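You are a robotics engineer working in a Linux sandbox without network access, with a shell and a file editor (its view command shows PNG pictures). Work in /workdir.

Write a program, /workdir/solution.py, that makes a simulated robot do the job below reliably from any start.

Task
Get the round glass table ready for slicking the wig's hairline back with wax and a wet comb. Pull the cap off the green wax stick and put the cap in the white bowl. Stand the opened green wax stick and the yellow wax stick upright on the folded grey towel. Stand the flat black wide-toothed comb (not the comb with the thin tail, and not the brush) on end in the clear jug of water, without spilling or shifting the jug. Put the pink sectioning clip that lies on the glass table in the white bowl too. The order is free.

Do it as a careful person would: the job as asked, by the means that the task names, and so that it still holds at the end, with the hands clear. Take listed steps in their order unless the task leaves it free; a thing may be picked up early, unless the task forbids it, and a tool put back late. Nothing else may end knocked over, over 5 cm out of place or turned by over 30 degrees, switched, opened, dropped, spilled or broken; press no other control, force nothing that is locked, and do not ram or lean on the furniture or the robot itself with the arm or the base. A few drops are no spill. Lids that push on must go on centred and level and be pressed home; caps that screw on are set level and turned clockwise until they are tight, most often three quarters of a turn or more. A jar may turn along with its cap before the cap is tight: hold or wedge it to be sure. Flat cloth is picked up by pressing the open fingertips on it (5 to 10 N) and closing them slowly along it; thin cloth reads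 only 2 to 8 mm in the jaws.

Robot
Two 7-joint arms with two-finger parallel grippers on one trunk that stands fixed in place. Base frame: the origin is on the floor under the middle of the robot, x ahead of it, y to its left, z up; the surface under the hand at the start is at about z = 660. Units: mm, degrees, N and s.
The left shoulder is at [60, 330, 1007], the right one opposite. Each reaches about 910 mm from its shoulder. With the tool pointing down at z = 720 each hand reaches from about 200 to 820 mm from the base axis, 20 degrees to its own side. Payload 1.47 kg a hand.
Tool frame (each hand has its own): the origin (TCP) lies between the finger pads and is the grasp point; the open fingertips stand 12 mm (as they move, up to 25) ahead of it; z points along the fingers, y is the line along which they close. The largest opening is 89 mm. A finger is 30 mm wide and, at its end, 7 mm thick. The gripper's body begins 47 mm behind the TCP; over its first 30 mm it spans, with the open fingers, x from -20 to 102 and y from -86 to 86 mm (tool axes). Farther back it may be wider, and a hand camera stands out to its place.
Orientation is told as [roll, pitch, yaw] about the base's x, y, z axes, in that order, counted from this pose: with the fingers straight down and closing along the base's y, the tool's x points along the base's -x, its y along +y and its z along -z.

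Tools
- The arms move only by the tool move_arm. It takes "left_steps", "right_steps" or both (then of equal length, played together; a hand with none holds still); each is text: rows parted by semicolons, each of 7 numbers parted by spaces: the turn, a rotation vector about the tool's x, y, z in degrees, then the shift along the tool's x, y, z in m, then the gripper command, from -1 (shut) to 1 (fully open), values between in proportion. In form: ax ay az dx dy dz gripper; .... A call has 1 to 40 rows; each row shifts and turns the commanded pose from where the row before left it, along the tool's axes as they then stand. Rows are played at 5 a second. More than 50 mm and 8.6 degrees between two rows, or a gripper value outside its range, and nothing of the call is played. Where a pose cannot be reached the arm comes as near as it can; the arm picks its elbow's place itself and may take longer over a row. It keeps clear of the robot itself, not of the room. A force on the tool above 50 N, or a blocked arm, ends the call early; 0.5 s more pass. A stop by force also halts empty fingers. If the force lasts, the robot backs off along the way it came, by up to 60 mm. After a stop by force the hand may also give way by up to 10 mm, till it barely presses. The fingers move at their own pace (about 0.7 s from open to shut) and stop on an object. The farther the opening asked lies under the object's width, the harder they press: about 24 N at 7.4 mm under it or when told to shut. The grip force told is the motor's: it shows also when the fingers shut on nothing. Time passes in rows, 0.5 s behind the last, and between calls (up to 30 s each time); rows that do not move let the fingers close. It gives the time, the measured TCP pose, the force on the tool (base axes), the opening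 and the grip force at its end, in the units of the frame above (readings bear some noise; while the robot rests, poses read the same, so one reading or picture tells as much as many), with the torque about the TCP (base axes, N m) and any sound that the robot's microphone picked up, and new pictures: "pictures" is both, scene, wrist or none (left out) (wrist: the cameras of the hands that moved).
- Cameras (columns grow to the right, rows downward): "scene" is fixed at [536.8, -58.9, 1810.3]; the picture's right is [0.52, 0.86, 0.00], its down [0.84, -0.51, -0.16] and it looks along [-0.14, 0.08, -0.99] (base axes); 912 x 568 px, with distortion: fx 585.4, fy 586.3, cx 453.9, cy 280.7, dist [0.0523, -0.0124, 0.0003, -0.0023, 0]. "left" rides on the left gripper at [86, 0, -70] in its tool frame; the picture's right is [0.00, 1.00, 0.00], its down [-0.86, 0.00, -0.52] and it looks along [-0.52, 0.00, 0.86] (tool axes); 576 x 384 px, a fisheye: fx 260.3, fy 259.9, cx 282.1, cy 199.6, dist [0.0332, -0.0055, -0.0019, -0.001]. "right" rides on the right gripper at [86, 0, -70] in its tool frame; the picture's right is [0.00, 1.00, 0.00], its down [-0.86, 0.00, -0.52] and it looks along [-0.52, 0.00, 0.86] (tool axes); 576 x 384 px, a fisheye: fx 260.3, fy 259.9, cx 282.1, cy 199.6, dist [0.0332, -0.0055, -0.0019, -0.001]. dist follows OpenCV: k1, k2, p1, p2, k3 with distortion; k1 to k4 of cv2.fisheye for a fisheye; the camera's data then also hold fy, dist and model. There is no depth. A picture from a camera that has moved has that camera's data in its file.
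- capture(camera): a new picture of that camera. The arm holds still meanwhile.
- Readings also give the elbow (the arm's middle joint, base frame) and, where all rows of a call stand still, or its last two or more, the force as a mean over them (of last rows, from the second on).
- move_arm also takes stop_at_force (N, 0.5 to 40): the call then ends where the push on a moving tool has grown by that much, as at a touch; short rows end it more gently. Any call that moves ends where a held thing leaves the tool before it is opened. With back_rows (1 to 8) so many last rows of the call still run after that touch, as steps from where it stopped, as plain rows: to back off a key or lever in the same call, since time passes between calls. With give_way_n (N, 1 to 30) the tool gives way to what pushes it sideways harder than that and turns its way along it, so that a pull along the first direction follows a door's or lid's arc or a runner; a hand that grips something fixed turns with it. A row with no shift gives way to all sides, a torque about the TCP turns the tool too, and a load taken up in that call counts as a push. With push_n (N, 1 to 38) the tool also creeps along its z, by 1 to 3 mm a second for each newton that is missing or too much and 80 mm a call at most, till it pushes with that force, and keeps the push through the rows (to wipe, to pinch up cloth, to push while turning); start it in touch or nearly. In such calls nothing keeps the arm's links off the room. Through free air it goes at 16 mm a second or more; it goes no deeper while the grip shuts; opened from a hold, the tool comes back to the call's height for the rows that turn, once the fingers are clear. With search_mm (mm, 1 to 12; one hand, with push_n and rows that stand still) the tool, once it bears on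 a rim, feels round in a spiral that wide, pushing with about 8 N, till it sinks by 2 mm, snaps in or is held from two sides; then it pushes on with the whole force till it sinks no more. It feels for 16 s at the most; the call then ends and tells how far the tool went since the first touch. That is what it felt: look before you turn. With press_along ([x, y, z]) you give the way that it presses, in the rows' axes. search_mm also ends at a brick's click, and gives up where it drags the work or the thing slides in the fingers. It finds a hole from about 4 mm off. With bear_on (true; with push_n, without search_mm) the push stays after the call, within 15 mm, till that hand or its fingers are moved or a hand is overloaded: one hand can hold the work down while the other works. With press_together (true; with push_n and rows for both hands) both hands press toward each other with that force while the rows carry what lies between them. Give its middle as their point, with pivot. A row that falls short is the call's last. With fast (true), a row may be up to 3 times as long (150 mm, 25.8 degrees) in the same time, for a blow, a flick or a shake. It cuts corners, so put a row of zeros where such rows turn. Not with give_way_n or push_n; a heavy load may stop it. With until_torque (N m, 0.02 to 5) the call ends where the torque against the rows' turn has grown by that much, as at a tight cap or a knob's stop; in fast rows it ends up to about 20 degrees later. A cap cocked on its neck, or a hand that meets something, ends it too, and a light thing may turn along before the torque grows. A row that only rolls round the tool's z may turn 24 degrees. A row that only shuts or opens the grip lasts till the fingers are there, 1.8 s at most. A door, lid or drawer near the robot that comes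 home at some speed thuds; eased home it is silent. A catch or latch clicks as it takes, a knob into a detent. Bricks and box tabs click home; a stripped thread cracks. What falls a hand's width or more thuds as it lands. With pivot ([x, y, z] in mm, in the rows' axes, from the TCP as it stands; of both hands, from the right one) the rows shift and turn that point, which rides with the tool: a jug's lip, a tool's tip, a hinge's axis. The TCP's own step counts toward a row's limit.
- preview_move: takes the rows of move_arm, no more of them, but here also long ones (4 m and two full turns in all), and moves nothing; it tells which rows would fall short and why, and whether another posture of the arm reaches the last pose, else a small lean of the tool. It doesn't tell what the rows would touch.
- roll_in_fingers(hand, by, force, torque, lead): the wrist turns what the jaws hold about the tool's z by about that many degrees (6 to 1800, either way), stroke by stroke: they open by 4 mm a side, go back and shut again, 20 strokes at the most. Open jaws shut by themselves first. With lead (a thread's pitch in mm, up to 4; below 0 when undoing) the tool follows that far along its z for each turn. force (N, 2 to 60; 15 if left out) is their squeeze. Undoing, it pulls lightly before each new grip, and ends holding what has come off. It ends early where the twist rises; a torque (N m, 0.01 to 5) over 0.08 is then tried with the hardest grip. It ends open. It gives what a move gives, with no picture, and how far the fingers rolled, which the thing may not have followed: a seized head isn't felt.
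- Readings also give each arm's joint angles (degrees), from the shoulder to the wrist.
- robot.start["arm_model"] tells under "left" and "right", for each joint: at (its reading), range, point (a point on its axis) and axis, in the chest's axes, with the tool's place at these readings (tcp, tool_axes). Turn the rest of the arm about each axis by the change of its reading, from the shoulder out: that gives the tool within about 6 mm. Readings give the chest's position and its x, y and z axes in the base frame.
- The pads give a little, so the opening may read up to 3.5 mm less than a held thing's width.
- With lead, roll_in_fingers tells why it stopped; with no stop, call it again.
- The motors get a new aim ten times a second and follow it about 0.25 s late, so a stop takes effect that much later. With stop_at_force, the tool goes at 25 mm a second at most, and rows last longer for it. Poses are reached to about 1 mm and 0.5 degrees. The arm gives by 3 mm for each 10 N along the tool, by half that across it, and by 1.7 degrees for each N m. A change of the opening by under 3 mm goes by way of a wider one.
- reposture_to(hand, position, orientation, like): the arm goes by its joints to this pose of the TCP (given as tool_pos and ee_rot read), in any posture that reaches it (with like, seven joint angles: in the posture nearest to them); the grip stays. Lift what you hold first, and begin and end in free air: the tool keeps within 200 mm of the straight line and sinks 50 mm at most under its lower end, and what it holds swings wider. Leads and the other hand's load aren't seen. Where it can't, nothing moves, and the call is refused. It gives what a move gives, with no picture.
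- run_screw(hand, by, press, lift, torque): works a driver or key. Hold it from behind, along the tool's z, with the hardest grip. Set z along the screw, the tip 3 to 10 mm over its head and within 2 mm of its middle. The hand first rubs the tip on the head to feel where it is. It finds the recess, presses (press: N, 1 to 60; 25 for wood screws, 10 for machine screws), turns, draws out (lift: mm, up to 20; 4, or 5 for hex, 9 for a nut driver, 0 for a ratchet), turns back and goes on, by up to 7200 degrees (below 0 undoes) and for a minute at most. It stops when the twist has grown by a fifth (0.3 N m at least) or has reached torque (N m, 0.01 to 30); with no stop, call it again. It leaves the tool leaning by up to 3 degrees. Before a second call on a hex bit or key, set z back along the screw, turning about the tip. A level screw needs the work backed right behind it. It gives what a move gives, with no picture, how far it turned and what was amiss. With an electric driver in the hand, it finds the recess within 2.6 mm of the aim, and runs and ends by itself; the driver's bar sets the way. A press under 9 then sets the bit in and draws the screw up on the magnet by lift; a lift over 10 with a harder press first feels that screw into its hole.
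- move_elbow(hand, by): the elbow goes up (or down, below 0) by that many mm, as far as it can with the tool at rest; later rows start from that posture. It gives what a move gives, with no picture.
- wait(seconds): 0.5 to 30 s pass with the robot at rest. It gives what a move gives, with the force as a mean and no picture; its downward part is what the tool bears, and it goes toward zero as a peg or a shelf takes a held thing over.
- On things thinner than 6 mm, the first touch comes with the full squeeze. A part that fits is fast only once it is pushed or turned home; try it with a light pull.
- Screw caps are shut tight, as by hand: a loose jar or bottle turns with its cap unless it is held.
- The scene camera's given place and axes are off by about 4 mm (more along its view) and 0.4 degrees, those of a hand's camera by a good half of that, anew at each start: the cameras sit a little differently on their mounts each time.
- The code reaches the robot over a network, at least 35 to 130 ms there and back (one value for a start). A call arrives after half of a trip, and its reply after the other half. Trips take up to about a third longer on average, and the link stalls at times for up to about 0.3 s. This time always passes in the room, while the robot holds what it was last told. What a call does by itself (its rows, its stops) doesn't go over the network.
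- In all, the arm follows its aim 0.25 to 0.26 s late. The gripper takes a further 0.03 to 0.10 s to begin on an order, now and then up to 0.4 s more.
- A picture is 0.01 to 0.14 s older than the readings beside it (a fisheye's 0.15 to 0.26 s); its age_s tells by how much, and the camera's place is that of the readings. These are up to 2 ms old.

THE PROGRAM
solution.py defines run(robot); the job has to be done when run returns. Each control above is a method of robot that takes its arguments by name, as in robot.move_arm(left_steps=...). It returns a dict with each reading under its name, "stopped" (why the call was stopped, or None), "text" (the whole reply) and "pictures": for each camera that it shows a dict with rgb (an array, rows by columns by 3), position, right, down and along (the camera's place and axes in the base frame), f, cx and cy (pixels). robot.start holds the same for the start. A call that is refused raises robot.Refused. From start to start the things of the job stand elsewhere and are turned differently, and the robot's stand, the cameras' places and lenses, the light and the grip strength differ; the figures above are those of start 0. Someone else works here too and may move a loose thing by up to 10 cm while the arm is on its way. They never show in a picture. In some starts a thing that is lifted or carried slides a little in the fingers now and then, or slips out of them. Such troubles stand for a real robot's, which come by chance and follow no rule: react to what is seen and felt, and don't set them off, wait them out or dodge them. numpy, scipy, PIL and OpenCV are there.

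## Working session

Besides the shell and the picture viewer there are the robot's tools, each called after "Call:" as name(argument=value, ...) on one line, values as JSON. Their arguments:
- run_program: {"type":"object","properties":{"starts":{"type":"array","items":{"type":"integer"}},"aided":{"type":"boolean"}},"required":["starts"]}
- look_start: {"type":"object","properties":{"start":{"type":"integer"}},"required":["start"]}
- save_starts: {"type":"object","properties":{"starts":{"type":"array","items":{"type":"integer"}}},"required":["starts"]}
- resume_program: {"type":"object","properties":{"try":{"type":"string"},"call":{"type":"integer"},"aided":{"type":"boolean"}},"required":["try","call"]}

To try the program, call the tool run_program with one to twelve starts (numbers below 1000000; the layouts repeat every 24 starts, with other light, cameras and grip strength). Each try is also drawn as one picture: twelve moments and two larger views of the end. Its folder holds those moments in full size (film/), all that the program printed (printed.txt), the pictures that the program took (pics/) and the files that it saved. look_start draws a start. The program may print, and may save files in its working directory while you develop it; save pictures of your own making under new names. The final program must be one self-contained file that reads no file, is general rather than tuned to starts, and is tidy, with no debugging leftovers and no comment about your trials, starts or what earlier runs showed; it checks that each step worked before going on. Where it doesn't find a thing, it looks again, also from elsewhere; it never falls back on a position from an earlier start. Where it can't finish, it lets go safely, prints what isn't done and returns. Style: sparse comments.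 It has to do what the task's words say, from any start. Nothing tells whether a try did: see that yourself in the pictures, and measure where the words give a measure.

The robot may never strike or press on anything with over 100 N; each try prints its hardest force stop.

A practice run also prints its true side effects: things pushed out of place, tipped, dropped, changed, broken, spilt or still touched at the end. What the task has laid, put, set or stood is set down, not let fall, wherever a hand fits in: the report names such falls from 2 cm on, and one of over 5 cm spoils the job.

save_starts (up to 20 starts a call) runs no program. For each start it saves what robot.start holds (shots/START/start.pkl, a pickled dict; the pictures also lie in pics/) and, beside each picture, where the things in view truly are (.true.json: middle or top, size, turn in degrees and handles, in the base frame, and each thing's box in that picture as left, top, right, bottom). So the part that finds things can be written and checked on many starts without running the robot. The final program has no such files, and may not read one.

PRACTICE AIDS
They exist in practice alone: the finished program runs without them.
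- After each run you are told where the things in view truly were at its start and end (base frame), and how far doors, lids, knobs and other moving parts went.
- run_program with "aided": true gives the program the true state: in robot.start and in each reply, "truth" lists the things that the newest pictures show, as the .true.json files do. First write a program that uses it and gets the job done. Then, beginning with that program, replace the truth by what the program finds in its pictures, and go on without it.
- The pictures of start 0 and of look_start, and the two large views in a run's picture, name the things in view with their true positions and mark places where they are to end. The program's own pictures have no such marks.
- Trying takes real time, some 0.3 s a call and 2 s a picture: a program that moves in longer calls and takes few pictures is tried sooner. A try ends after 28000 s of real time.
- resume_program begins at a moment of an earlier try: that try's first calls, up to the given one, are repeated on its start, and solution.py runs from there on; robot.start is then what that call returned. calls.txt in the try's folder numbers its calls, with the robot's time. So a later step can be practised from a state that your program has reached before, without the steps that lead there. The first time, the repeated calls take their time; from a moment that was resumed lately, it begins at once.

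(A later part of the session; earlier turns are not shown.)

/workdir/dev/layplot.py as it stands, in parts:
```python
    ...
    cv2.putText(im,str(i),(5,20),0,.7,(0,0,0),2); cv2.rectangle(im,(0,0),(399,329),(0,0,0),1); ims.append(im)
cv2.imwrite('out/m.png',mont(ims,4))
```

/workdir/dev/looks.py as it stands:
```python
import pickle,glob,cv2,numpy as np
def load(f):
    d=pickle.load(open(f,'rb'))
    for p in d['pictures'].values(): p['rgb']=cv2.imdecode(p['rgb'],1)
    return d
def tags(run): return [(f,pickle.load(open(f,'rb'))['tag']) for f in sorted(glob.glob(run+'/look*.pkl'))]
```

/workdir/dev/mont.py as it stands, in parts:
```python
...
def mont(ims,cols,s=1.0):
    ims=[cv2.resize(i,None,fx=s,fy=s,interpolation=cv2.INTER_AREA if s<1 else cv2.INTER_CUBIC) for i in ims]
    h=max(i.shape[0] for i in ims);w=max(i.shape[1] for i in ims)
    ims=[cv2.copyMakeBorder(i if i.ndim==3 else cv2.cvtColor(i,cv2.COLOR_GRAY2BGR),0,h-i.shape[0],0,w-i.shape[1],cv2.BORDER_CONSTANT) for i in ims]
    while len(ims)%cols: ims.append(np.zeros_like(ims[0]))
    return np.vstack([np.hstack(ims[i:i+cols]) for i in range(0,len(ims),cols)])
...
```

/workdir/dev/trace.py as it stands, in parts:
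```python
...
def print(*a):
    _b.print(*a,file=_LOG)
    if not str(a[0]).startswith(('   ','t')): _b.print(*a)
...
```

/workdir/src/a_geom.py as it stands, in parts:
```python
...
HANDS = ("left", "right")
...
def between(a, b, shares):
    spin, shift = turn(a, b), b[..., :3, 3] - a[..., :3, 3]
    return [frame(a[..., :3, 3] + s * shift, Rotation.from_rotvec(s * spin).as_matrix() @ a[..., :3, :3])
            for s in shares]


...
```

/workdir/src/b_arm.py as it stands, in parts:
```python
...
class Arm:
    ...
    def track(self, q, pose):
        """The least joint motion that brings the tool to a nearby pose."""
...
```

Call:
run_program(starts=[3,5,9,11,15,17,19,23], aided=true)

```text
start 3: the program ran to its end; ended at 284 s after 188 calls; force stops 0; side effects: none; picture: runs/010_start3/film.png
truly, at the start (base frame, mm): green hair wax stick middle [510.0, -100.0, 718.0], turned 90.0 degrees; tint bowl middle [390.0, -154.0, 689.0], turned -12.0 degrees; folded hand towel middle [428.0, 162.0, 687.0], turned -96.0 degrees; yellow hair wax stick middle [727.0, -177.0, 718.0], turned 68.0 degrees; wide-tooth comb middle [278.0, 299.0, 663.0], turned -92.0 degrees; water jug middle [625.0, 31.0, 717.0], turned 21.0 degrees; sectioning clip middle [606.0, -109.0, 665.0], turned -17.0 degrees; wax stick cap middle [510.0, -100.0, 766.0], turned 90.0 degrees; green wax stick twist base middle [510.0, -100.0, 666.0], turned to -0.0 degrees (shut 0.0, open 540.0); foam mousse pump middle [351.0, 450.0, 821.0], slid to -0.0 (shut 0.0, open 13.0); pink clip jaw middle [605.0, -109.0, 672.0], turned to -0.0 degrees (shut 0.0, open 28.0); yellow stick wax middle [727.0, -177.0, 760.0], slid to 8.0 (shut 0.0, open 8.0); foam mousse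 bottle middle [350.0, 450.0, 733.0], turned 90.0 degrees; yellow wax stick twist base middle [727.0, -177.0, 666.0], turned to 540.0 degrees (shut 0.0, open 540.0)
truly, at the end (base frame, mm): green hair wax stick middle [436.0, 216.0, 774.0], turned 120.0 degrees; tint bowl middle [390.0, -154.0, 689.0], turned -12.0 degrees; folded hand towel middle [428.0, 162.0, 687.0], turned -96.0 degrees; yellow hair wax stick middle [424.0, 109.0, 774.0], turned 156.0 degrees; wide-tooth comb middle [614.0, 54.0, 756.0], turned -87.0 degrees; water jug middle [625.0, 31.0, 717.0], turned 21.0 degrees; sectioning clip middle [372.0, -141.0, 696.0], turned 90.0 degrees; foam mousse pump middle [351.0, 450.0, 821.0], slid to -0.0 (shut 0.0, open 13.0); foam mousse bottle middle [350.0, 450.0, 733.0], turned 90.0 degrees; yellow stick wax middle [424.0, 109.0, 815.0], slid to 8.0 (shut 0.0, open 8.0); green wax stick twist base middle [436.0, 216.0, 721.0], turned to 0.5 degrees (shut 0.0, open 540.0)
truly, parts that move: green wax stick twist base turns from 0 (shut) to 540 (open) degrees: -0 at the start, -0 to 0.6 on the way, 0.5 at the end; foam mousse pump slides from 0 (shut) to 13 (open) mm: -0 at the start, -0 to -0 on the way, -0 at the end; pink clip jaw turns from 0 (shut) to 28 (open) degrees: -0 at the start, -0 to -0 on the way, -0 at the end; yellow stick wax slides from 0 (shut) to 8 (open) mm: 8 at the start, 8 to 8 on the way, 8 at the end; yellow wax stick twist base turns from 0 (shut) to 540 (open) degrees: 540 at the start, 539.8 to 540 on the way, 539.8 at the end
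Done.

start 5: the program ran to its end; ended at 283 s after 182 calls; force stops 0; side effects: none; picture: runs/010_start5/film.png
truly, at the start (base frame, mm): green hair wax stick middle [560.0, 0.0, 718.0], turned 90.0 degrees; tint bowl middle [413.0, 34.0, 689.0], turned 29.0 degrees; folded hand towel middle [517.0, 321.0, 687.0], turned 103.0 degrees; yellow hair wax stick middle [777.0, -77.0, 718.0], turned 68.0 degrees; wide-tooth comb middle [258.0, 392.0, 663.0], turned 112.0 degrees; water jug middle [852.0, 253.0, 717.0], turned 107.0 degrees; sectioning clip middle [720.0, 19.0, 665.0], turned 41.0 degrees; wax stick cap middle [560.0, 0.0, 766.0], turned 90.0 degrees; foam mousse pump middle [401.0, 550.0, 821.0], slid to -0.0 (shut 0.0, open 13.0); foam mousse bottle middle [400.0, 550.0, 733.0], turned 90.0 degrees; yellow stick wax middle [777.0, -77.0, 760.0], slid to 8.0 (shut 0.0, open 8.0); green wax stick twist base middle [560.0, 0.0, 666.0], turned to -0.0 degrees (shut 0.0, open 540.0); pink clip jaw middle [719.0, 18.0, 672.0], turned to -0.0 degrees (shut 0.0, open 28.0)
truly, at the end (base frame, mm): green hair wax stick middle [504.0, 375.0, 774.0], turned 165.0 degrees; tint bowl middle [417.0, 40.0, 689.0], turned 27.0 degrees; folded hand towel middle [517.0, 321.0, 687.0], turned 103.0 degrees; yellow hair wax stick middle [530.0, 267.0, 774.0], turned 113.0 degrees; wide-tooth comb middle [880.0, 254.0, 756.0], turned -154.0 degrees; water jug middle [852.0, 253.0, 717.0], turned 107.0 degrees; sectioning clip middle [399.0, 43.0, 695.0], turned 49.0 degrees; foam mousse pump middle [401.0, 550.0, 821.0], slid to -0.0 (shut 0.0, open 13.0); yellow stick wax middle [530.0, 267.0, 815.0], slid to 8.0 (shut 0.0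, open 8.0); green wax stick twist base middle [504.0, 375.0, 721.0], turned to -0.0 degrees (shut 0.0, open 540.0); foam mousse bottle middle [400.0, 550.0, 733.0], turned 90.0 degrees; yellow wax stick twist base middle [530.0, 267.0, 721.0], turned to 540.0 degrees (shut 0.0, open 540.0)
truly, parts that move: foam mousse pump slides from 0 (shut) to 13 (open) mm: -0 at the start, -0 to -0 on the way, -0 at the end; yellow stick wax slides from 0 (shut) to 8 (open) mm: 8 at the start, 8 to 8 on the way, 8 at the end; green wax stick twist base turns from 0 (shut) to 540 (open) degrees: -0 at the start, -0 to 0.1 on the way, -0 at the end; pink clip jaw turns from 0 (shut) to 28 (open) degrees: -0 at the start, -0 to -0 on the way, -0 at the end; yellow wax stick twist base turns from 0 (shut) to 540 (open) degrees: 540 at the start, 539.9 to 540 on the way, 540 at the end
Done.

start 9: the program ran to its end; ended at 277 s after 182 calls; force stops 0; side effects: none; picture: runs/010_start9/film.png
truly, at the start (base frame, mm): green hair wax stick middle [610.0, -150.0, 718.0], turned 90.0 degrees; tint bowl middle [469.0, -186.0, 689.0], turned 144.0 degrees; folded hand towel middle [515.0, 177.0, 687.0], turned 84.0 degrees; yellow hair wax stick middle [828.0, -227.0, 718.0], turned 68.0 degrees; wide-tooth comb middle [286.0, 83.0, 663.0], turned 132.0 degrees; water jug middle [700.0, 234.0, 717.0], turned -68.0 degrees; sectioning clip middle [655.0, -211.0, 665.0], turned 15.0 degrees; foam mousse pump middle [451.0, 400.0, 821.0], slid to -0.0 (shut 0.0, open 13.0); wax stick cap middle [610.0, -150.0, 766.0], turned 90.0 degrees; foam mousse bottle middle [450.0, 400.0, 733.0], turned 90.0 degrees
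truly, at the end (base frame, mm): green hair wax stick middle [510.0, 122.0, 774.0], turned 90.0 degrees; tint bowl middle [470.0, -186.0, 689.0], turned 144.0 degrees; folded hand towel middle [515.0, 177.0, 687.0], turned 84.0 degrees; yellow hair wax stick middle [520.0, 245.0, 774.0], turned 98.0 degrees; wide-tooth comb middle [702.0, 271.0, 754.0], turned -104.0 degrees; water jug middle [700.0, 234.0, 717.0], turned -68.0 degrees; sectioning clip middle [450.0, -201.0, 697.0], turned 163.0 degrees; foam mousse pump middle [451.0, 400.0, 821.0], slid to -0.0 (shut 0.0, open 13.0); yellow stick wax middle [520.0, 245.0, 815.0], slid to 8.0 (shut 0.0, open 8.0); foam mousse bottle middle [450.0, 400.0, 733.0], turned 90.0 degrees; yellow wax stick twist base middle [520.0, 245.0, 721.0], turned to 539.9 degrees (shut 0.0, open 540.0); pink clip jaw middle [454.0, -201.0, 702.0], turned to -0.0 degrees (shut 0.0, open 28.0)
truly, parts that move: foam mousse pump slides from 0 (shut) to 13 (open) mm: -0 at the start, -0 to -0 on the way, -0 at the end; green wax stick twist base turns from 0 (shut) to 540 (open) degrees: -0 at the start, -0 to 0.3 on the way, 0.3 at the end; pink clip jaw turns from 0 (shut) to 28 (open) degrees: -0 at the start, -0 to 0.3 on the way, -0 at the end; yellow stick wax slides from 0 (shut) to 8 (open) mm: 8 at the start, 8 to 8 on the way, 8 at the end; yellow wax stick twist base turns from 0 (shut) to 540 (open) degrees: 540 at the start, 539.9 to 540 on the way, 539.9 at the end
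Done.

start 11: the program ran to its end; ended at 314 s after 206 calls; force stops 0; side effects: none; picture: runs/010_start11/film.png
truly, at the start (base frame, mm): green hair wax stick middle [510.0, -100.0, 718.0], turned 90.0 degrees; tint bowl middle [385.0, -125.0, 689.0], turned -90.0 degrees; folded hand towel middle [430.0, 130.0, 687.0], turned 90.0 degrees; yellow hair wax stick middle [727.0, -177.0, 718.0], turned 68.0 degrees; wide-tooth comb middle [236.0, 298.0, 663.0], turned 52.0 degrees; water jug middle [629.0, 196.0, 717.0], turned 52.0 degrees; sectioning clip middle [518.0, -201.0, 665.0], turned -154.0 degrees; wax stick cap middle [510.0, -100.0, 766.0], turned 90.0 degrees; foam mousse pump middle [351.0, 450.0, 821.0], slid to -0.0 (shut 0.0, open 13.0); foam mousse bottle middle [350.0, 450.0, 733.0], turned 90.0 degrees; pink clip jaw middle [518.0, -200.0, 672.0], turned to -0.0 degrees (shut 0.0, open 28.0); green wax stick twist base middle [510.0, -100.0, 666.0], turned to -0.0 degrees (shut 0.0, open 540.0)
truly, at the end (base frame, mm): green hair wax stick middle [431.0, 187.0, 774.0], turned 60.0 degrees; tint bowl middle [386.0, -125.0, 689.0], turned -90.0 degrees; folded hand towel middle [430.0, 130.0, 687.0], turned 90.0 degrees; yellow hair wax stick middle [430.0, 75.0, 774.0], turned -172.0 degrees; wide-tooth comb middle [620.0, 161.0, 754.0], turned 87.0 degrees; water jug middle [629.0, 196.0, 717.0], turned 52.0 degrees; sectioning clip middle [380.0, -144.0, 695.0], turned 13.0 degrees; foam mousse pump middle [351.0, 450.0, 821.0], slid to -0.0 (shut 0.0, open 13.0); foam mousse bottle middle [350.0, 450.0, 733.0], turned 90.0 degrees; yellow stick wax middle [430.0, 75.0, 815.0], slid to 8.0 (shut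 0.0, open 8.0); green wax stick twist base middle [431.0, 186.0, 721.0], turned to 0.2 degrees (shut 0.0, open 540.0)
truly, parts that move: foam mousse pump slides from 0 (shut) to 13 (open) mm: -0 at the start, -0 to -0 on the way, -0 at the end; pink clip jaw turns from 0 (shut) to 28 (open) degrees: -0 at the start, -0 to -0 on the way, -0 at the end; green wax stick twist base turns from 0 (shut) to 540 (open) degrees: -0 at the start, -0 to 0.3 on the way, 0.2 at the end; yellow stick wax slides from 0 (shut) to 8 (open) mm: 8 at the start, 8 to 8 on the way, 8 at the end; yellow wax stick twist base turns from 0 (shut) to 540 (open) degrees: 540 at the start, 539.9 to 540 on the way, 540 at the end
Done.

start 15: the program ran to its end; ended at 277 s after 184 calls; force stops 0; side effects: none; picture: runs/010_start15/film.png
truly, at the start (base frame, mm): green hair wax stick middle [396.0, -113.0, 718.0], turned 45.0 degrees; tint bowl middle [332.0, 18.0, 689.0], turned 18.0 degrees; folded hand towel middle [540.0, 144.0, 687.0], turned 152.0 degrees; yellow hair wax stick middle [495.0, -322.0, 718.0], turned 23.0 degrees; wide-tooth comb middle [415.0, 374.0, 663.0], turned 77.0 degrees; water jug middle [719.0, -36.0, 717.0], turned 1.0 degrees; sectioning clip middle [358.0, -211.0, 665.0], turned 128.0 degrees; wax stick cap middle [396.0, -113.0, 766.0], turned 45.0 degrees; yellow stick wax middle [495.0, -322.0, 760.0], slid to 8.0 (shut 0.0, open 8.0); pink clip jaw middle [358.0, -211.0, 672.0], turned to -0.0 degrees (shut 0.0, open 28.0); green wax stick twist base middle [396.0, -113.0, 666.0], turned to -0.0 degrees (shut 0.0, open 540.0); yellow wax stick twist base middle [495.0, -322.0, 666.0], turned to 540.0 degrees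 (shut 0.0, open 540.0)
truly, at the end (base frame, mm): green hair wax stick middle [590.0, 119.0, 774.0], turned 12.0 degrees; tint bowl middle [332.0, 17.0, 689.0], turned 18.0 degrees; folded hand towel middle [540.0, 144.0, 687.0], turned 152.0 degrees; yellow hair wax stick middle [489.0, 171.0, 774.0], turned 8.0 degrees; wide-tooth comb middle [712.0, -63.0, 756.0], turned 95.0 degrees; water jug middle [719.0, -36.0, 717.0], turned 1.0 degrees; sectioning clip middle [343.0, -3.0, 696.0], turned 59.0 degrees; yellow stick wax middle [489.0, 171.0, 815.0], slid to 8.0 (shut 0.0, open 8.0); foam mousse pump middle [673.0, 388.0, 821.0], slid to -0.0 (shut 0.0, open 13.0); yellow wax stick twist base middle [489.0, 171.0, 721.0], turned to 539.8 degrees (shut 0.0, open 540.0)
truly, parts that move: yellow stick wax slides from 0 (shut) to 8 (open) mm: 8 at the start, 8 to 8 on the way, 8 at the end; pink clip jaw turns from 0 (shut) to 28 (open) degrees: -0 at the start, -0 to -0 on the way, -0 at the end; green wax stick twist base turns from 0 (shut) to 540 (open) degrees: -0 at the start, -0 to 0.1 on the way, -0 at the end; yellow wax stick twist base turns from 0 (shut) to 540 (open) degrees: 540 at the start, 539.8 to 540 on the way, 539.8 at the end; foam mousse pump slides from 0 (shut) to 13 (open) mm: -0 at the start, -0 to -0 on the way, -0 at the end
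Done.

start 17: the program ran to its end; ended at 317 s after 208 calls; force stops 0; side effects: none; picture: runs/010_start17/film.png
truly, at the start (base frame, mm): green hair wax stick middle [537.0, -113.0, 718.0], turned 45.0 degrees; tint bowl middle [427.0, -55.0, 689.0], turned -152.0 degrees; folded hand towel middle [745.0, 175.0, 687.0], turned 48.0 degrees; yellow hair wax stick middle [636.0, -322.0, 718.0], turned 23.0 degrees; wide-tooth comb middle [488.0, 251.0, 663.0], turned 136.0 degrees; water jug middle [860.0, 16.0, 717.0], turned -78.0 degrees; sectioning clip middle [551.0, 12.0, 665.0], turned 132.0 degrees; wax stick cap middle [537.0, -113.0, 766.0], turned 45.0 degrees; yellow stick wax middle [636.0, -322.0, 760.0], slid to 8.0 (shut 0.0, open 8.0)
truly, at the end (base frame, mm): green hair wax stick middle [711.0, 134.0, 774.0], turned 75.0 degrees; tint bowl middle [423.0, -52.0, 689.0], turned -154.0 degrees; folded hand towel middle [745.0, 175.0, 687.0], turned 48.0 degrees; yellow hair wax stick middle [782.0, 216.0, 774.0], turned -19.0 degrees; wide-tooth comb middle [892.0, 34.0, 768.0], turned -169.0 degrees; water jug middle [860.0, 16.0, 717.0], turned -78.0 degrees; sectioning clip middle [419.0, -70.0, 695.0], turned 136.0 degrees
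truly, parts that move: yellow stick wax slides from 0 (shut) to 8 (open) mm: 8 at the start, 8 to 8 on the way, 8 at the end; pink clip jaw turns from 0 (shut) to 28 (open) degrees: -0 at the start, -0 to -0 on the way, -0 at the end; green wax stick twist base turns from 0 (shut) to 540 (open) degrees: -0 at the start, -0 to 1.1 on the way, 1.1 at the end; foam mousse pump slides from 0 (shut) to 13 (open) mm: -0 at the start, -0 to -0 on the way, -0 at the end; yellow wax stick twist base turns from 0 (shut) to 540 (open) degrees: 540 at the start, 539.3 to 540 on the way, 539.3 at the end
Done.

start 19: the program ran to its end; ended at 300 s after 204 calls; force stops 0; side effects: none; picture: runs/010_start19/film.png
truly, at the start (base frame, mm): green hair wax stick middle [560.0, -50.0, 718.0], turned 90.0 degrees; tint bowl middle [403.0, -74.0, 689.0], turned -84.0 degrees; folded hand towel middle [508.0, 196.0, 687.0], turned -4.0 degrees; yellow hair wax stick middle [777.0, -127.0, 718.0], turned 68.0 degrees; wide-tooth comb middle [215.0, 213.0, 663.0], turned 60.0 degrees; water jug middle [865.0, 277.0, 717.0], turned -109.0 degrees; sectioning clip middle [671.0, -84.0, 665.0], turned 68.0 degrees; wax stick cap middle [560.0, -50.0, 766.0], turned 90.0 degrees; foam mousse pump middle [401.0, 500.0, 821.0], slid to -0.0 (shut 0.0, open 13.0); green wax stick twist base middle [560.0, -50.0, 666.0], turned to -0.0 degrees (shut 0.0, open 540.0); foam mousse bottle middle [400.0, 500.0, 733.0], turned 90.0 degrees; pink clip jaw middle [671.0, -84.0, 672.0], turned to -0.0 degrees (shut 0.0, open 28.0); yellow stick wax middle [777.0, -127.0, 760.0], slid to 8.0 (shut 0.0, open 8.0)
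truly, at the end (base frame, mm): green hair wax stick middle [566.0, 191.0, 774.0], turned -15.0 degrees; tint bowl middle [404.0, -74.0, 689.0], turned -84.0 degrees; folded hand towel middle [508.0, 196.0, 687.0], turned -4.0 degrees; yellow hair wax stick middle [454.0, 201.0, 774.0], turned 68.0 degrees; wide-tooth comb middle [890.0, 272.0, 756.0], turned 148.0 degrees; water jug middle [865.0, 277.0, 717.0], turned -109.0 degrees; sectioning clip middle [396.0, -93.0, 696.0], turned -167.0 degrees; foam mousse pump middle [401.0, 500.0, 821.0], slid to -0.0 (shut 0.0, open 13.0); yellow stick wax middle [454.0, 201.0, 815.0], slid to 8.0 (shut 0.0, open 8.0); foam mousse bottle middle [400.0, 500.0, 733.0], turned 90.0 degrees; yellow wax stick twist base middle [454.0, 201.0, 721.0], turned to 539.7 degrees (shut 0.0, open 540.0)
truly, parts that move: foam mousse pump slides from 0 (shut) to 13 (open) mm: -0 at the start, -0 to -0 on the way, -0 at the end; green wax stick twist base turns from 0 (shut) to 540 (open) degrees: -0 at the start, -0 to 0.2 on the way, 0.1 at the end; pink clip jaw turns from 0 (shut) to 28 (open) degrees: -0 at the start, -0 to 0.4 on the way, -0 at the end; yellow stick wax slides from 0 (shut) to 8 (open) mm: 8 at the start, 8 to 8 on the way, 8 at the end; yellow wax stick twist base turns from 0 (shut) to 540 (open) degrees: 540 at the start, 539.6 to 540 on the way, 539.7 at the end
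Done.

start 23: the program ran to its end; ended at 334 s after 225 calls; force stops 0; side effects: none; picture: runs/010_start23/film.png
truly, at the start (base frame, mm): green hair wax stick middle [510.0, -50.0, 718.0], turned 90.0 degrees; tint bowl middle [336.0, -69.0, 689.0], turned -102.0 degrees; folded hand towel middle [404.0, 228.0, 687.0], turned 160.0 degrees; yellow hair wax stick middle [727.0, -127.0, 718.0], turned 68.0 degrees; wide-tooth comb middle [201.0, 256.0, 663.0], turned 99.0 degrees; water jug middle [632.0, 159.0, 717.0], turned -93.0 degrees; sectioning clip middle [559.0, -140.0, 665.0], turned 110.0 degrees; wax stick cap middle [510.0, -50.0, 766.0], turned 90.0 degrees; foam mousse pump middle [351.0, 500.0, 821.0], slid to -0.0 (shut 0.0, open 13.0); foam mousse bottle middle [350.0, 500.0, 733.0], turned 90.0 degrees
truly, at the end (base frame, mm): green hair wax stick middle [457.0, 209.0, 774.0], turned 104.0 degrees; tint bowl middle [337.0, -70.0, 689.0], turned -102.0 degrees; folded hand towel middle [404.0, 228.0, 687.0], turned 160.0 degrees; yellow hair wax stick middle [344.0, 222.0, 774.0], turned 68.0 degrees; wide-tooth comb middle [621.0, 144.0, 756.0], turned 63.0 degrees; water jug middle [632.0, 159.0, 717.0], turned -93.0 degrees; sectioning clip middle [316.0, -78.0, 696.0], turned 147.0 degrees; foam mousse pump middle [351.0, 500.0, 821.0], slid to -0.0 (shut 0.0, open 13.0); yellow stick wax middle [344.0, 222.0, 815.0], slid to 8.0 (shut 0.0, open 8.0); foam mousse bottle middle [350.0, 500.0, 733.0], turned 90.0 degrees; yellow wax stick twist base middle [344.0, 222.0, 721.0], turned to 539.9 degrees (shut 0.0, open 540.0); green wax stick twist base middle [457.0, 209.0, 721.0], turned to 0.2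 degrees (shut 0.0, open 540.0)
truly, parts that move: foam mousse pump slides from 0 (shut) to 13 (open) mm: -0 at the start, -0 to -0 on the way, -0 at the end; green wax stick twist base turns from 0 (shut) to 540 (open) degrees: -0 at the start, -0 to 0.2 on the way, 0.2 at the end; yellow stick wax slides from 0 (shut) to 8 (open) mm: 8 at the start, 8 to 8 on the way, 8 at the end; pink clip jaw turns from 0 (shut) to 28 (open) degrees: -0 at the start, -0 to 0.4 on the way, -0 at the end; yellow wax stick twist base turns from 0 (shut) to 540 (open) degrees: 540 at the start, 539.6 to 540 on the way, 539.9 at the end
Looking again: the right arm did not get to its posture.
Looking again: the right arm did not get to its posture.
Done.
```

```bash
cd /workdir; for r in runs/010_*; do echo == $r; grep -v -e "touch $" -e "seen clip.*survey" -e "pop" -e "held off \[ *-\?[0-5]\. *-\?[0-5]\. *-\?[0-3]\.\]" $r/log.txt | cut -c1-190; done
```

```text
== runs/010_start11
t27 STEP cap left cost 6.4 bowl
t92 STEP green right cost 0.0 towel
t134 STEP yellow right cost 0.0 towel
t175 STEP clip right cost 0.2 bowl
t225 STEP comb right cost 10.4 slide
t261 STEP comb right cost 0.6 jug
   seen comb [623. 160. 768.] -> [620. 161. 754.] survey
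Done.
== runs/010_start15
t26 STEP cap left cost 1.6 bowl
t91 STEP green left cost 0.0 towel
t129 STEP yellow left cost 0.0 towel
t172 STEP clip left cost 0.3 bowl
t221 STEP comb right cost 5.7 jug
Done.
== runs/010_start17
t26 STEP cap left cost 4.2 bowl
t98 STEP green left cost 0.0 towel
t134 STEP clip right cost 0.2 bowl
t181 STEP comb left cost 6.5 jug
   seen comb [884.  32. 760.] -> [892.  34. 768.] survey
t235 STEP yellow right cost 36.1 table
t274 STEP yellow left cost 2.0 towel
Done.
== runs/010_start19
t27 STEP cap left cost 1.4 bowl
t91 STEP green left cost 0.0 towel
t130 STEP yellow right cost 0.1 towel
t167 STEP clip right cost 0.0 bowl
t213 STEP comb right cost 10.5 slide
t248 STEP comb left cost 1.0 jug
   seen comb [889. 274. 768.] -> [890. 272. 756.] survey
Done.
== runs/010_start23
t26 STEP cap left cost 1.4 bowl
t95 STEP green left cost 0.0 towel
t135 STEP yellow right cost 1.1 towel
t174 STEP clip right cost 0.2 bowl
t219 STEP comb right cost 23.6 slide
Looking again: the right arm did not get to its posture.
t231 STEP comb right cost 24.3 slide
Looking again: the right arm did not get to its posture.
t244 STEP comb right cost 25.6 slide
t282 STEP comb left cost 2.9 jug
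   seen comb [619. 145. 768.] -> [621. 144. 756.] survey
Done.
== runs/010_start3
t27 STEP cap left cost 5.3 bowl
t98 STEP green left cost 0.0 towel
t139 STEP yellow right cost 0.3 towel
   held off [-0. -0. -6.]
t179 STEP clip right cost 6.2 bowl
t224 STEP comb left cost 7.6 jug
   seen comb [616.  54. 768.] -> [614.  54. 756.] survey
Done.
== runs/010_start5
t28 STEP cap left cost 1.4 bowl
t96 STEP green left cost 0.0 towel
t138 STEP yellow right cost 0.0 towel
t184 STEP clip right cost 0.7 bowl
t230 STEP comb left cost 2.2 jug
   seen comb [883. 254. 767.] -> [880. 254. 756.] survey
Done.
== runs/010_start9
t28 STEP cap left cost 2.9 bowl
t93 STEP green left cost 0.0 towel
t134 STEP yellow right cost 0.8 towel
t176 STEP clip right cost 0.4 bowl
t224 STEP comb left cost 1.9 jug
   seen comb [704. 267. 768.] -> [702. 271. 754.] survey
Done.
```

```bash
cd /workdir; cat > dev/movefit.py <<'E'
import pickle,glob,sys
exec(''.join(open(f).read()+'\n' for f in ['src/a_geom.py','src/b_arm.py']))
st=pickle.load(open('shots/0/start.pkl','rb'));A={h:Arm(h,st) for h in HANDS}
errs=[]
for f in sorted(glob.glob(sys.argv[1]+'/moves.pkl')):
    fh=open(f,'rb')
    while True:
        try: hand,q0,aim,poses,o,q1,ok=pickle.load(fh)
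        except EOFError: break
        if q1 is None or not ok: continue
        q=q0[None];a=aim
        for p in poses:
            for s in between(a,p,np.arange(1,9)/8): q=A[hand].track(q,s[None])
            a=p
        e=np.abs(q[0]-q1).max();errs.append(e)
        if e>7: print(f[9:17],hand[0],'from',q0.round(),'\n   pred',q[0].round(),'\n   real',q1.round())
print(np.percentile(errs,[50,90,99,100]),len(errs))
E
python dev/movefit.py 'runs/010_*' | tail -40; grep -n -B3 -A8 -i refus runs/010_start23/calls.txt | head -40; sed -n 150,175p runs/010_start23/calls.txt | tr '\n' ';'
```

```text
[0.45221988 1.21638968 3.62683863 4.54987635] 484
150 217.3 s reposture_to;151 218.7 s move_arm;152 218.7 s capture;153 219.0 s capture;154 219.1 s capture;155 225.6 s move_arm;156 227.4 s reposture_to;157 229.4 s reposture_to;158 230.7 s move_arm;159 230.8 s capture;160 230.8 s capture;161 230.9 s capture;162 238.8 s move_arm;163 240.6 s reposture_to;164 242.6 s reposture_to;165 243.7 s move_arm;166 243.7 s capture;167 243.8 s capture;168 243.8 s capture;169 249.8 s move_arm;170 252.4 s reposture_to;171 254.4 s reposture_to;172 254.4 s preview_move;173 256.3 s move_arm;174 256.3 s capture;175 258.5 s move_arm;
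```

```bash
cd /workdir; python - <<'E'
import sys;sys.path.insert(0,'dev')
from looks import *;from mont import mont
ims=[]
for run,k in (('runs/010_start9',(2,4)),('runs/010_start11',(1,2)),('runs/010_start15',(2,4)),('runs/010_start17',(2,4)),('runs/010_start19',(1,2)),('runs/009_start8',(3,4))):
    for i in k:
        d=load(run+'/look%02d.pkl'%i);ims.append(list(d['pictures'].values())[0]['rgb'][...,::-1].copy());cv2.putText(ims[-1],run[9:],(5,20),0,.6,(0,255,255))
cv2.imwrite('out/m.png',mont(ims,3,1))
print(tags('runs/010_start9'))
E
```

```text
[('runs/010_start9/look00.pkl', 'survey'), ('runs/010_start9/look01.pkl', 'tour'), ('runs/010_start9/look02.pkl', 'tour'), ('runs/010_start9/look03.pkl', 'tour'), ('runs/010_start9/look04.pkl', 'tour'), ('runs/010_start9/look05.pkl', 'right green -'), ('runs/010_start9/look06.pkl', 'right green -'), ('runs/010_start9/look07.pkl', 'right green -'), ('runs/010_start9/look08.pkl', 'left bowl cap'), ('runs/010_start9/look09.pkl', 'survey'), ('runs/010_start9/look10.pkl', 'left green -'), ('runs/010_start9/look11.pkl', 'left green -'), ('runs/010_start9/look12.pkl', 'left green -'), ('runs/010_start9/look13.pkl', 'left towel green'), ('runs/010_start9/look14.pkl', 'survey'), ('runs/010_start9/look15.pkl', 'right yellow -'), ('runs/010_start9/look16.pkl', 'right yellow -'), ('runs/010_start9/look17.pkl', 'right yellow -'), ('runs/010_start9/look18.pkl', 'right towel yellow'), ('runs/010_start9/look19.pkl', 'survey'), ('runs/010_start9/look20.pkl', 'right clip -'), ('runs/010_start9/look21.pkl', 'right clip -'), ('runs/010_start9/look22.pkl', 'right clip -'), ('runs/010_start9/look23.pkl', 'right bowl clip'), ('runs/010_start9/look24.pkl', 'survey'), ('runs/010_start9/look25.pkl', 'left comb -'), ('runs/010_start9/look26.pkl',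 'left comb -'), ('runs/010_start9/look27.pkl', 'left comb -'), ('runs/010_start9/look28.pkl', 'left jug comb'), ('runs/010_start9/look29.pkl', 'survey')]
```

View /workdir/out/m.png

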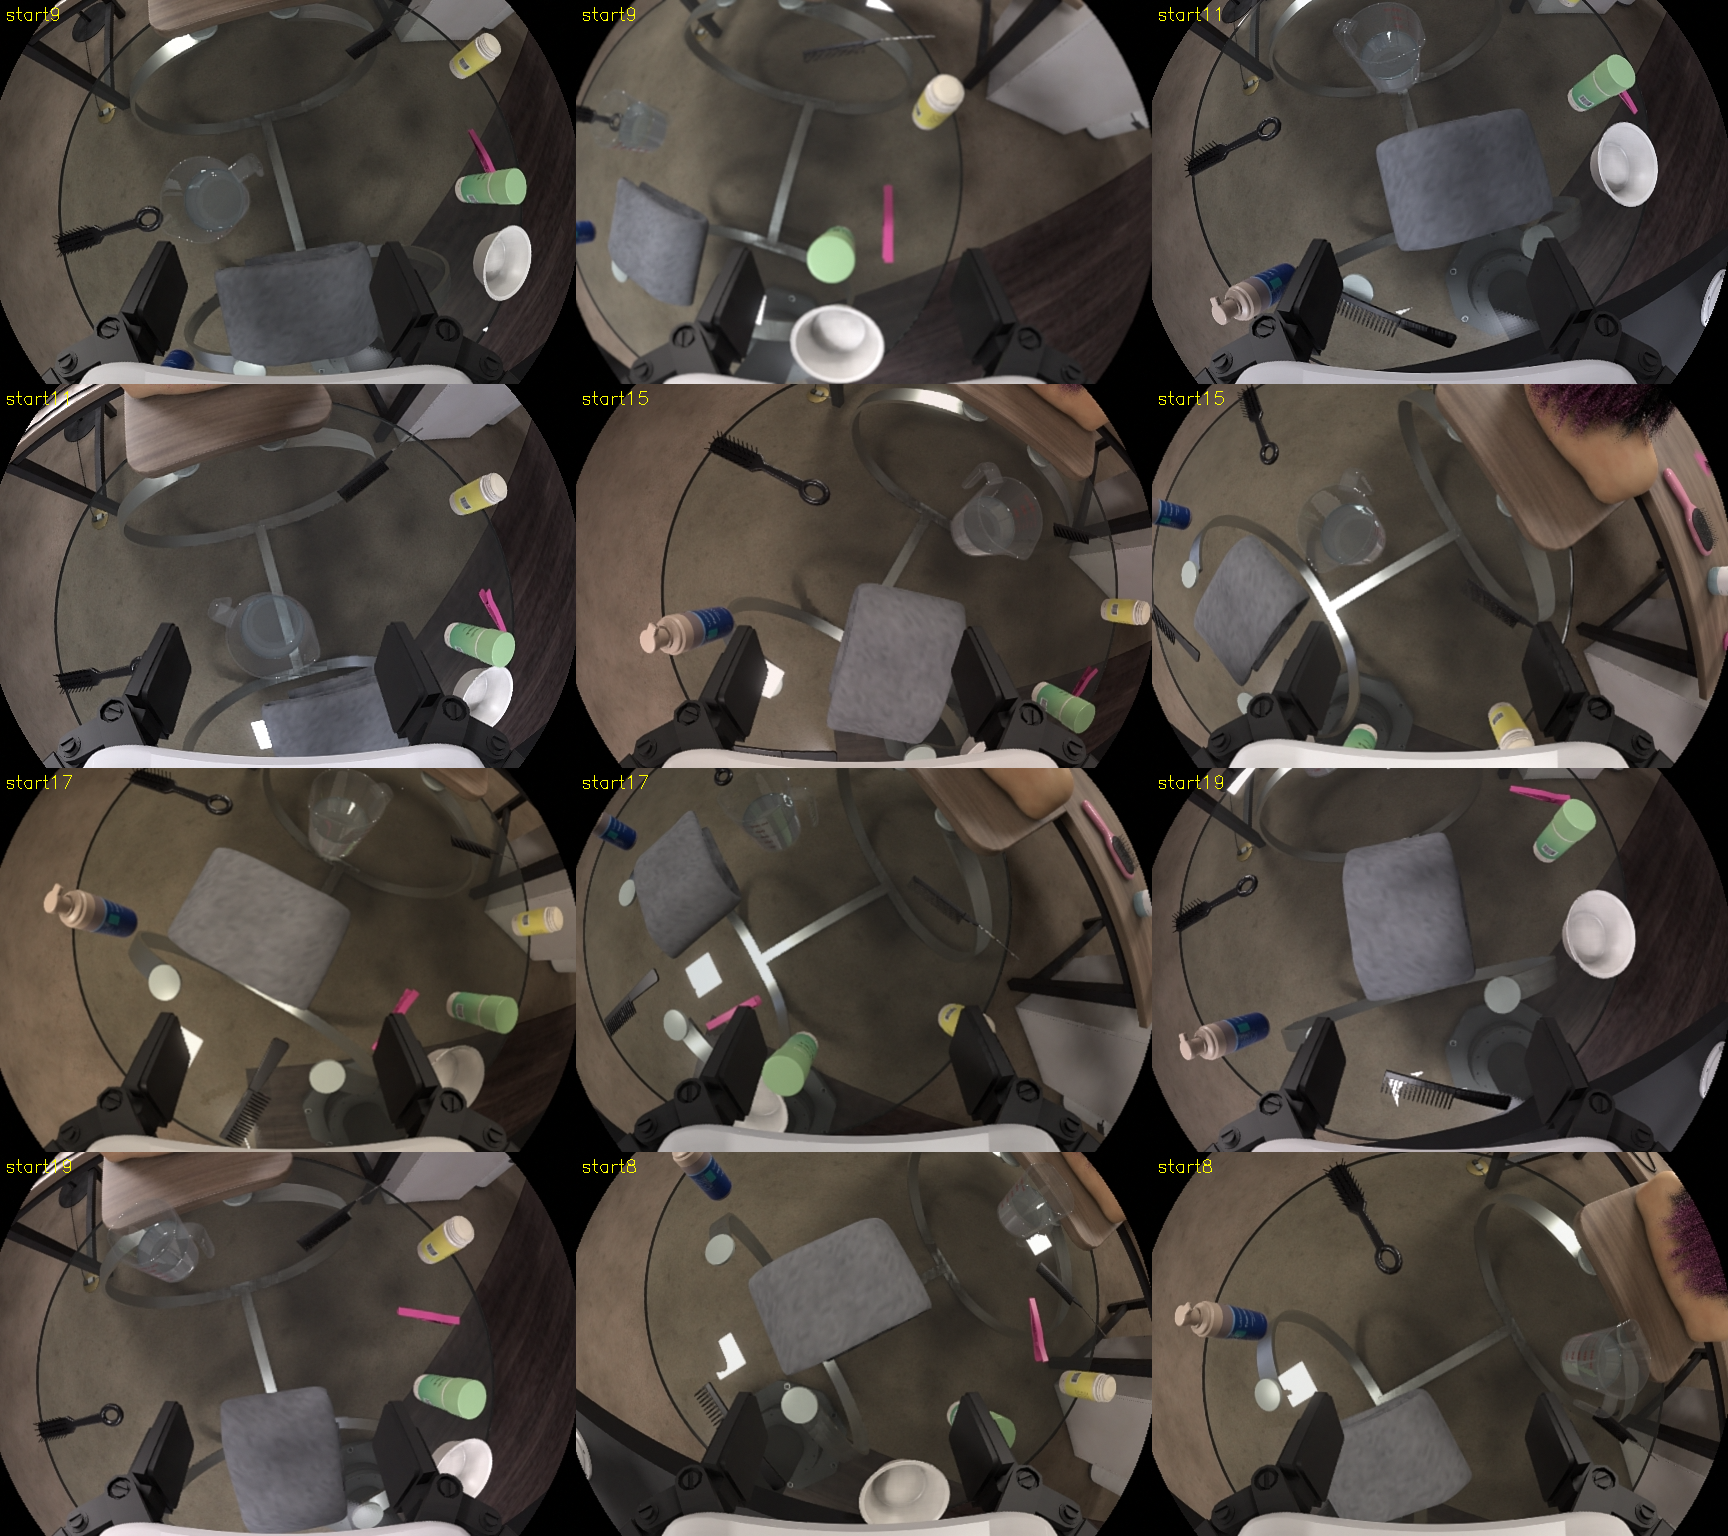

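```bash
cd /workdir; python - <<'E'
import sys;sys.path.insert(0,'dev')
from looks import *;from mont import mont
ims=[]
for run,i,cam in (('runs/010_start9',2,'left'),('runs/010_start15',2,'left'),('runs/010_start17',2,'left'),('runs/010_start19',2,'left'),('runs/010_start17',0,'scene'),('runs/010_start11',0,'scene')):
    d=load(run+'/look%02d.pkl'%i);rgb=d['pictures'][cam]['rgb']
    if cam=='scene': rgb=cv2.resize(rgb,(576,359),interpolation=cv2.INTER_AREA)
    l=np.log(cv2.GaussianBlur(rgb.astype(np.float32),(0,0),1)+6)
    b=l[...,2]-l[...,0];g=l[...,1]-(l[...,0]+l[...,2])/2
    ok=rgb.max(-1)>25
    ims+=[(255*(rgb[...,::-1]/255.)**.6).astype(np.uint8),np.clip(100+400*(b-np.median(b[ok])),0,255).astype(np.uint8),np.clip(128+800*(g-np.median(g[ok])),0,255).astype(np.uint8)]
cv2.imwrite('out/m.png',mont(ims,3,.8))
E
```

```text
(no output)
```

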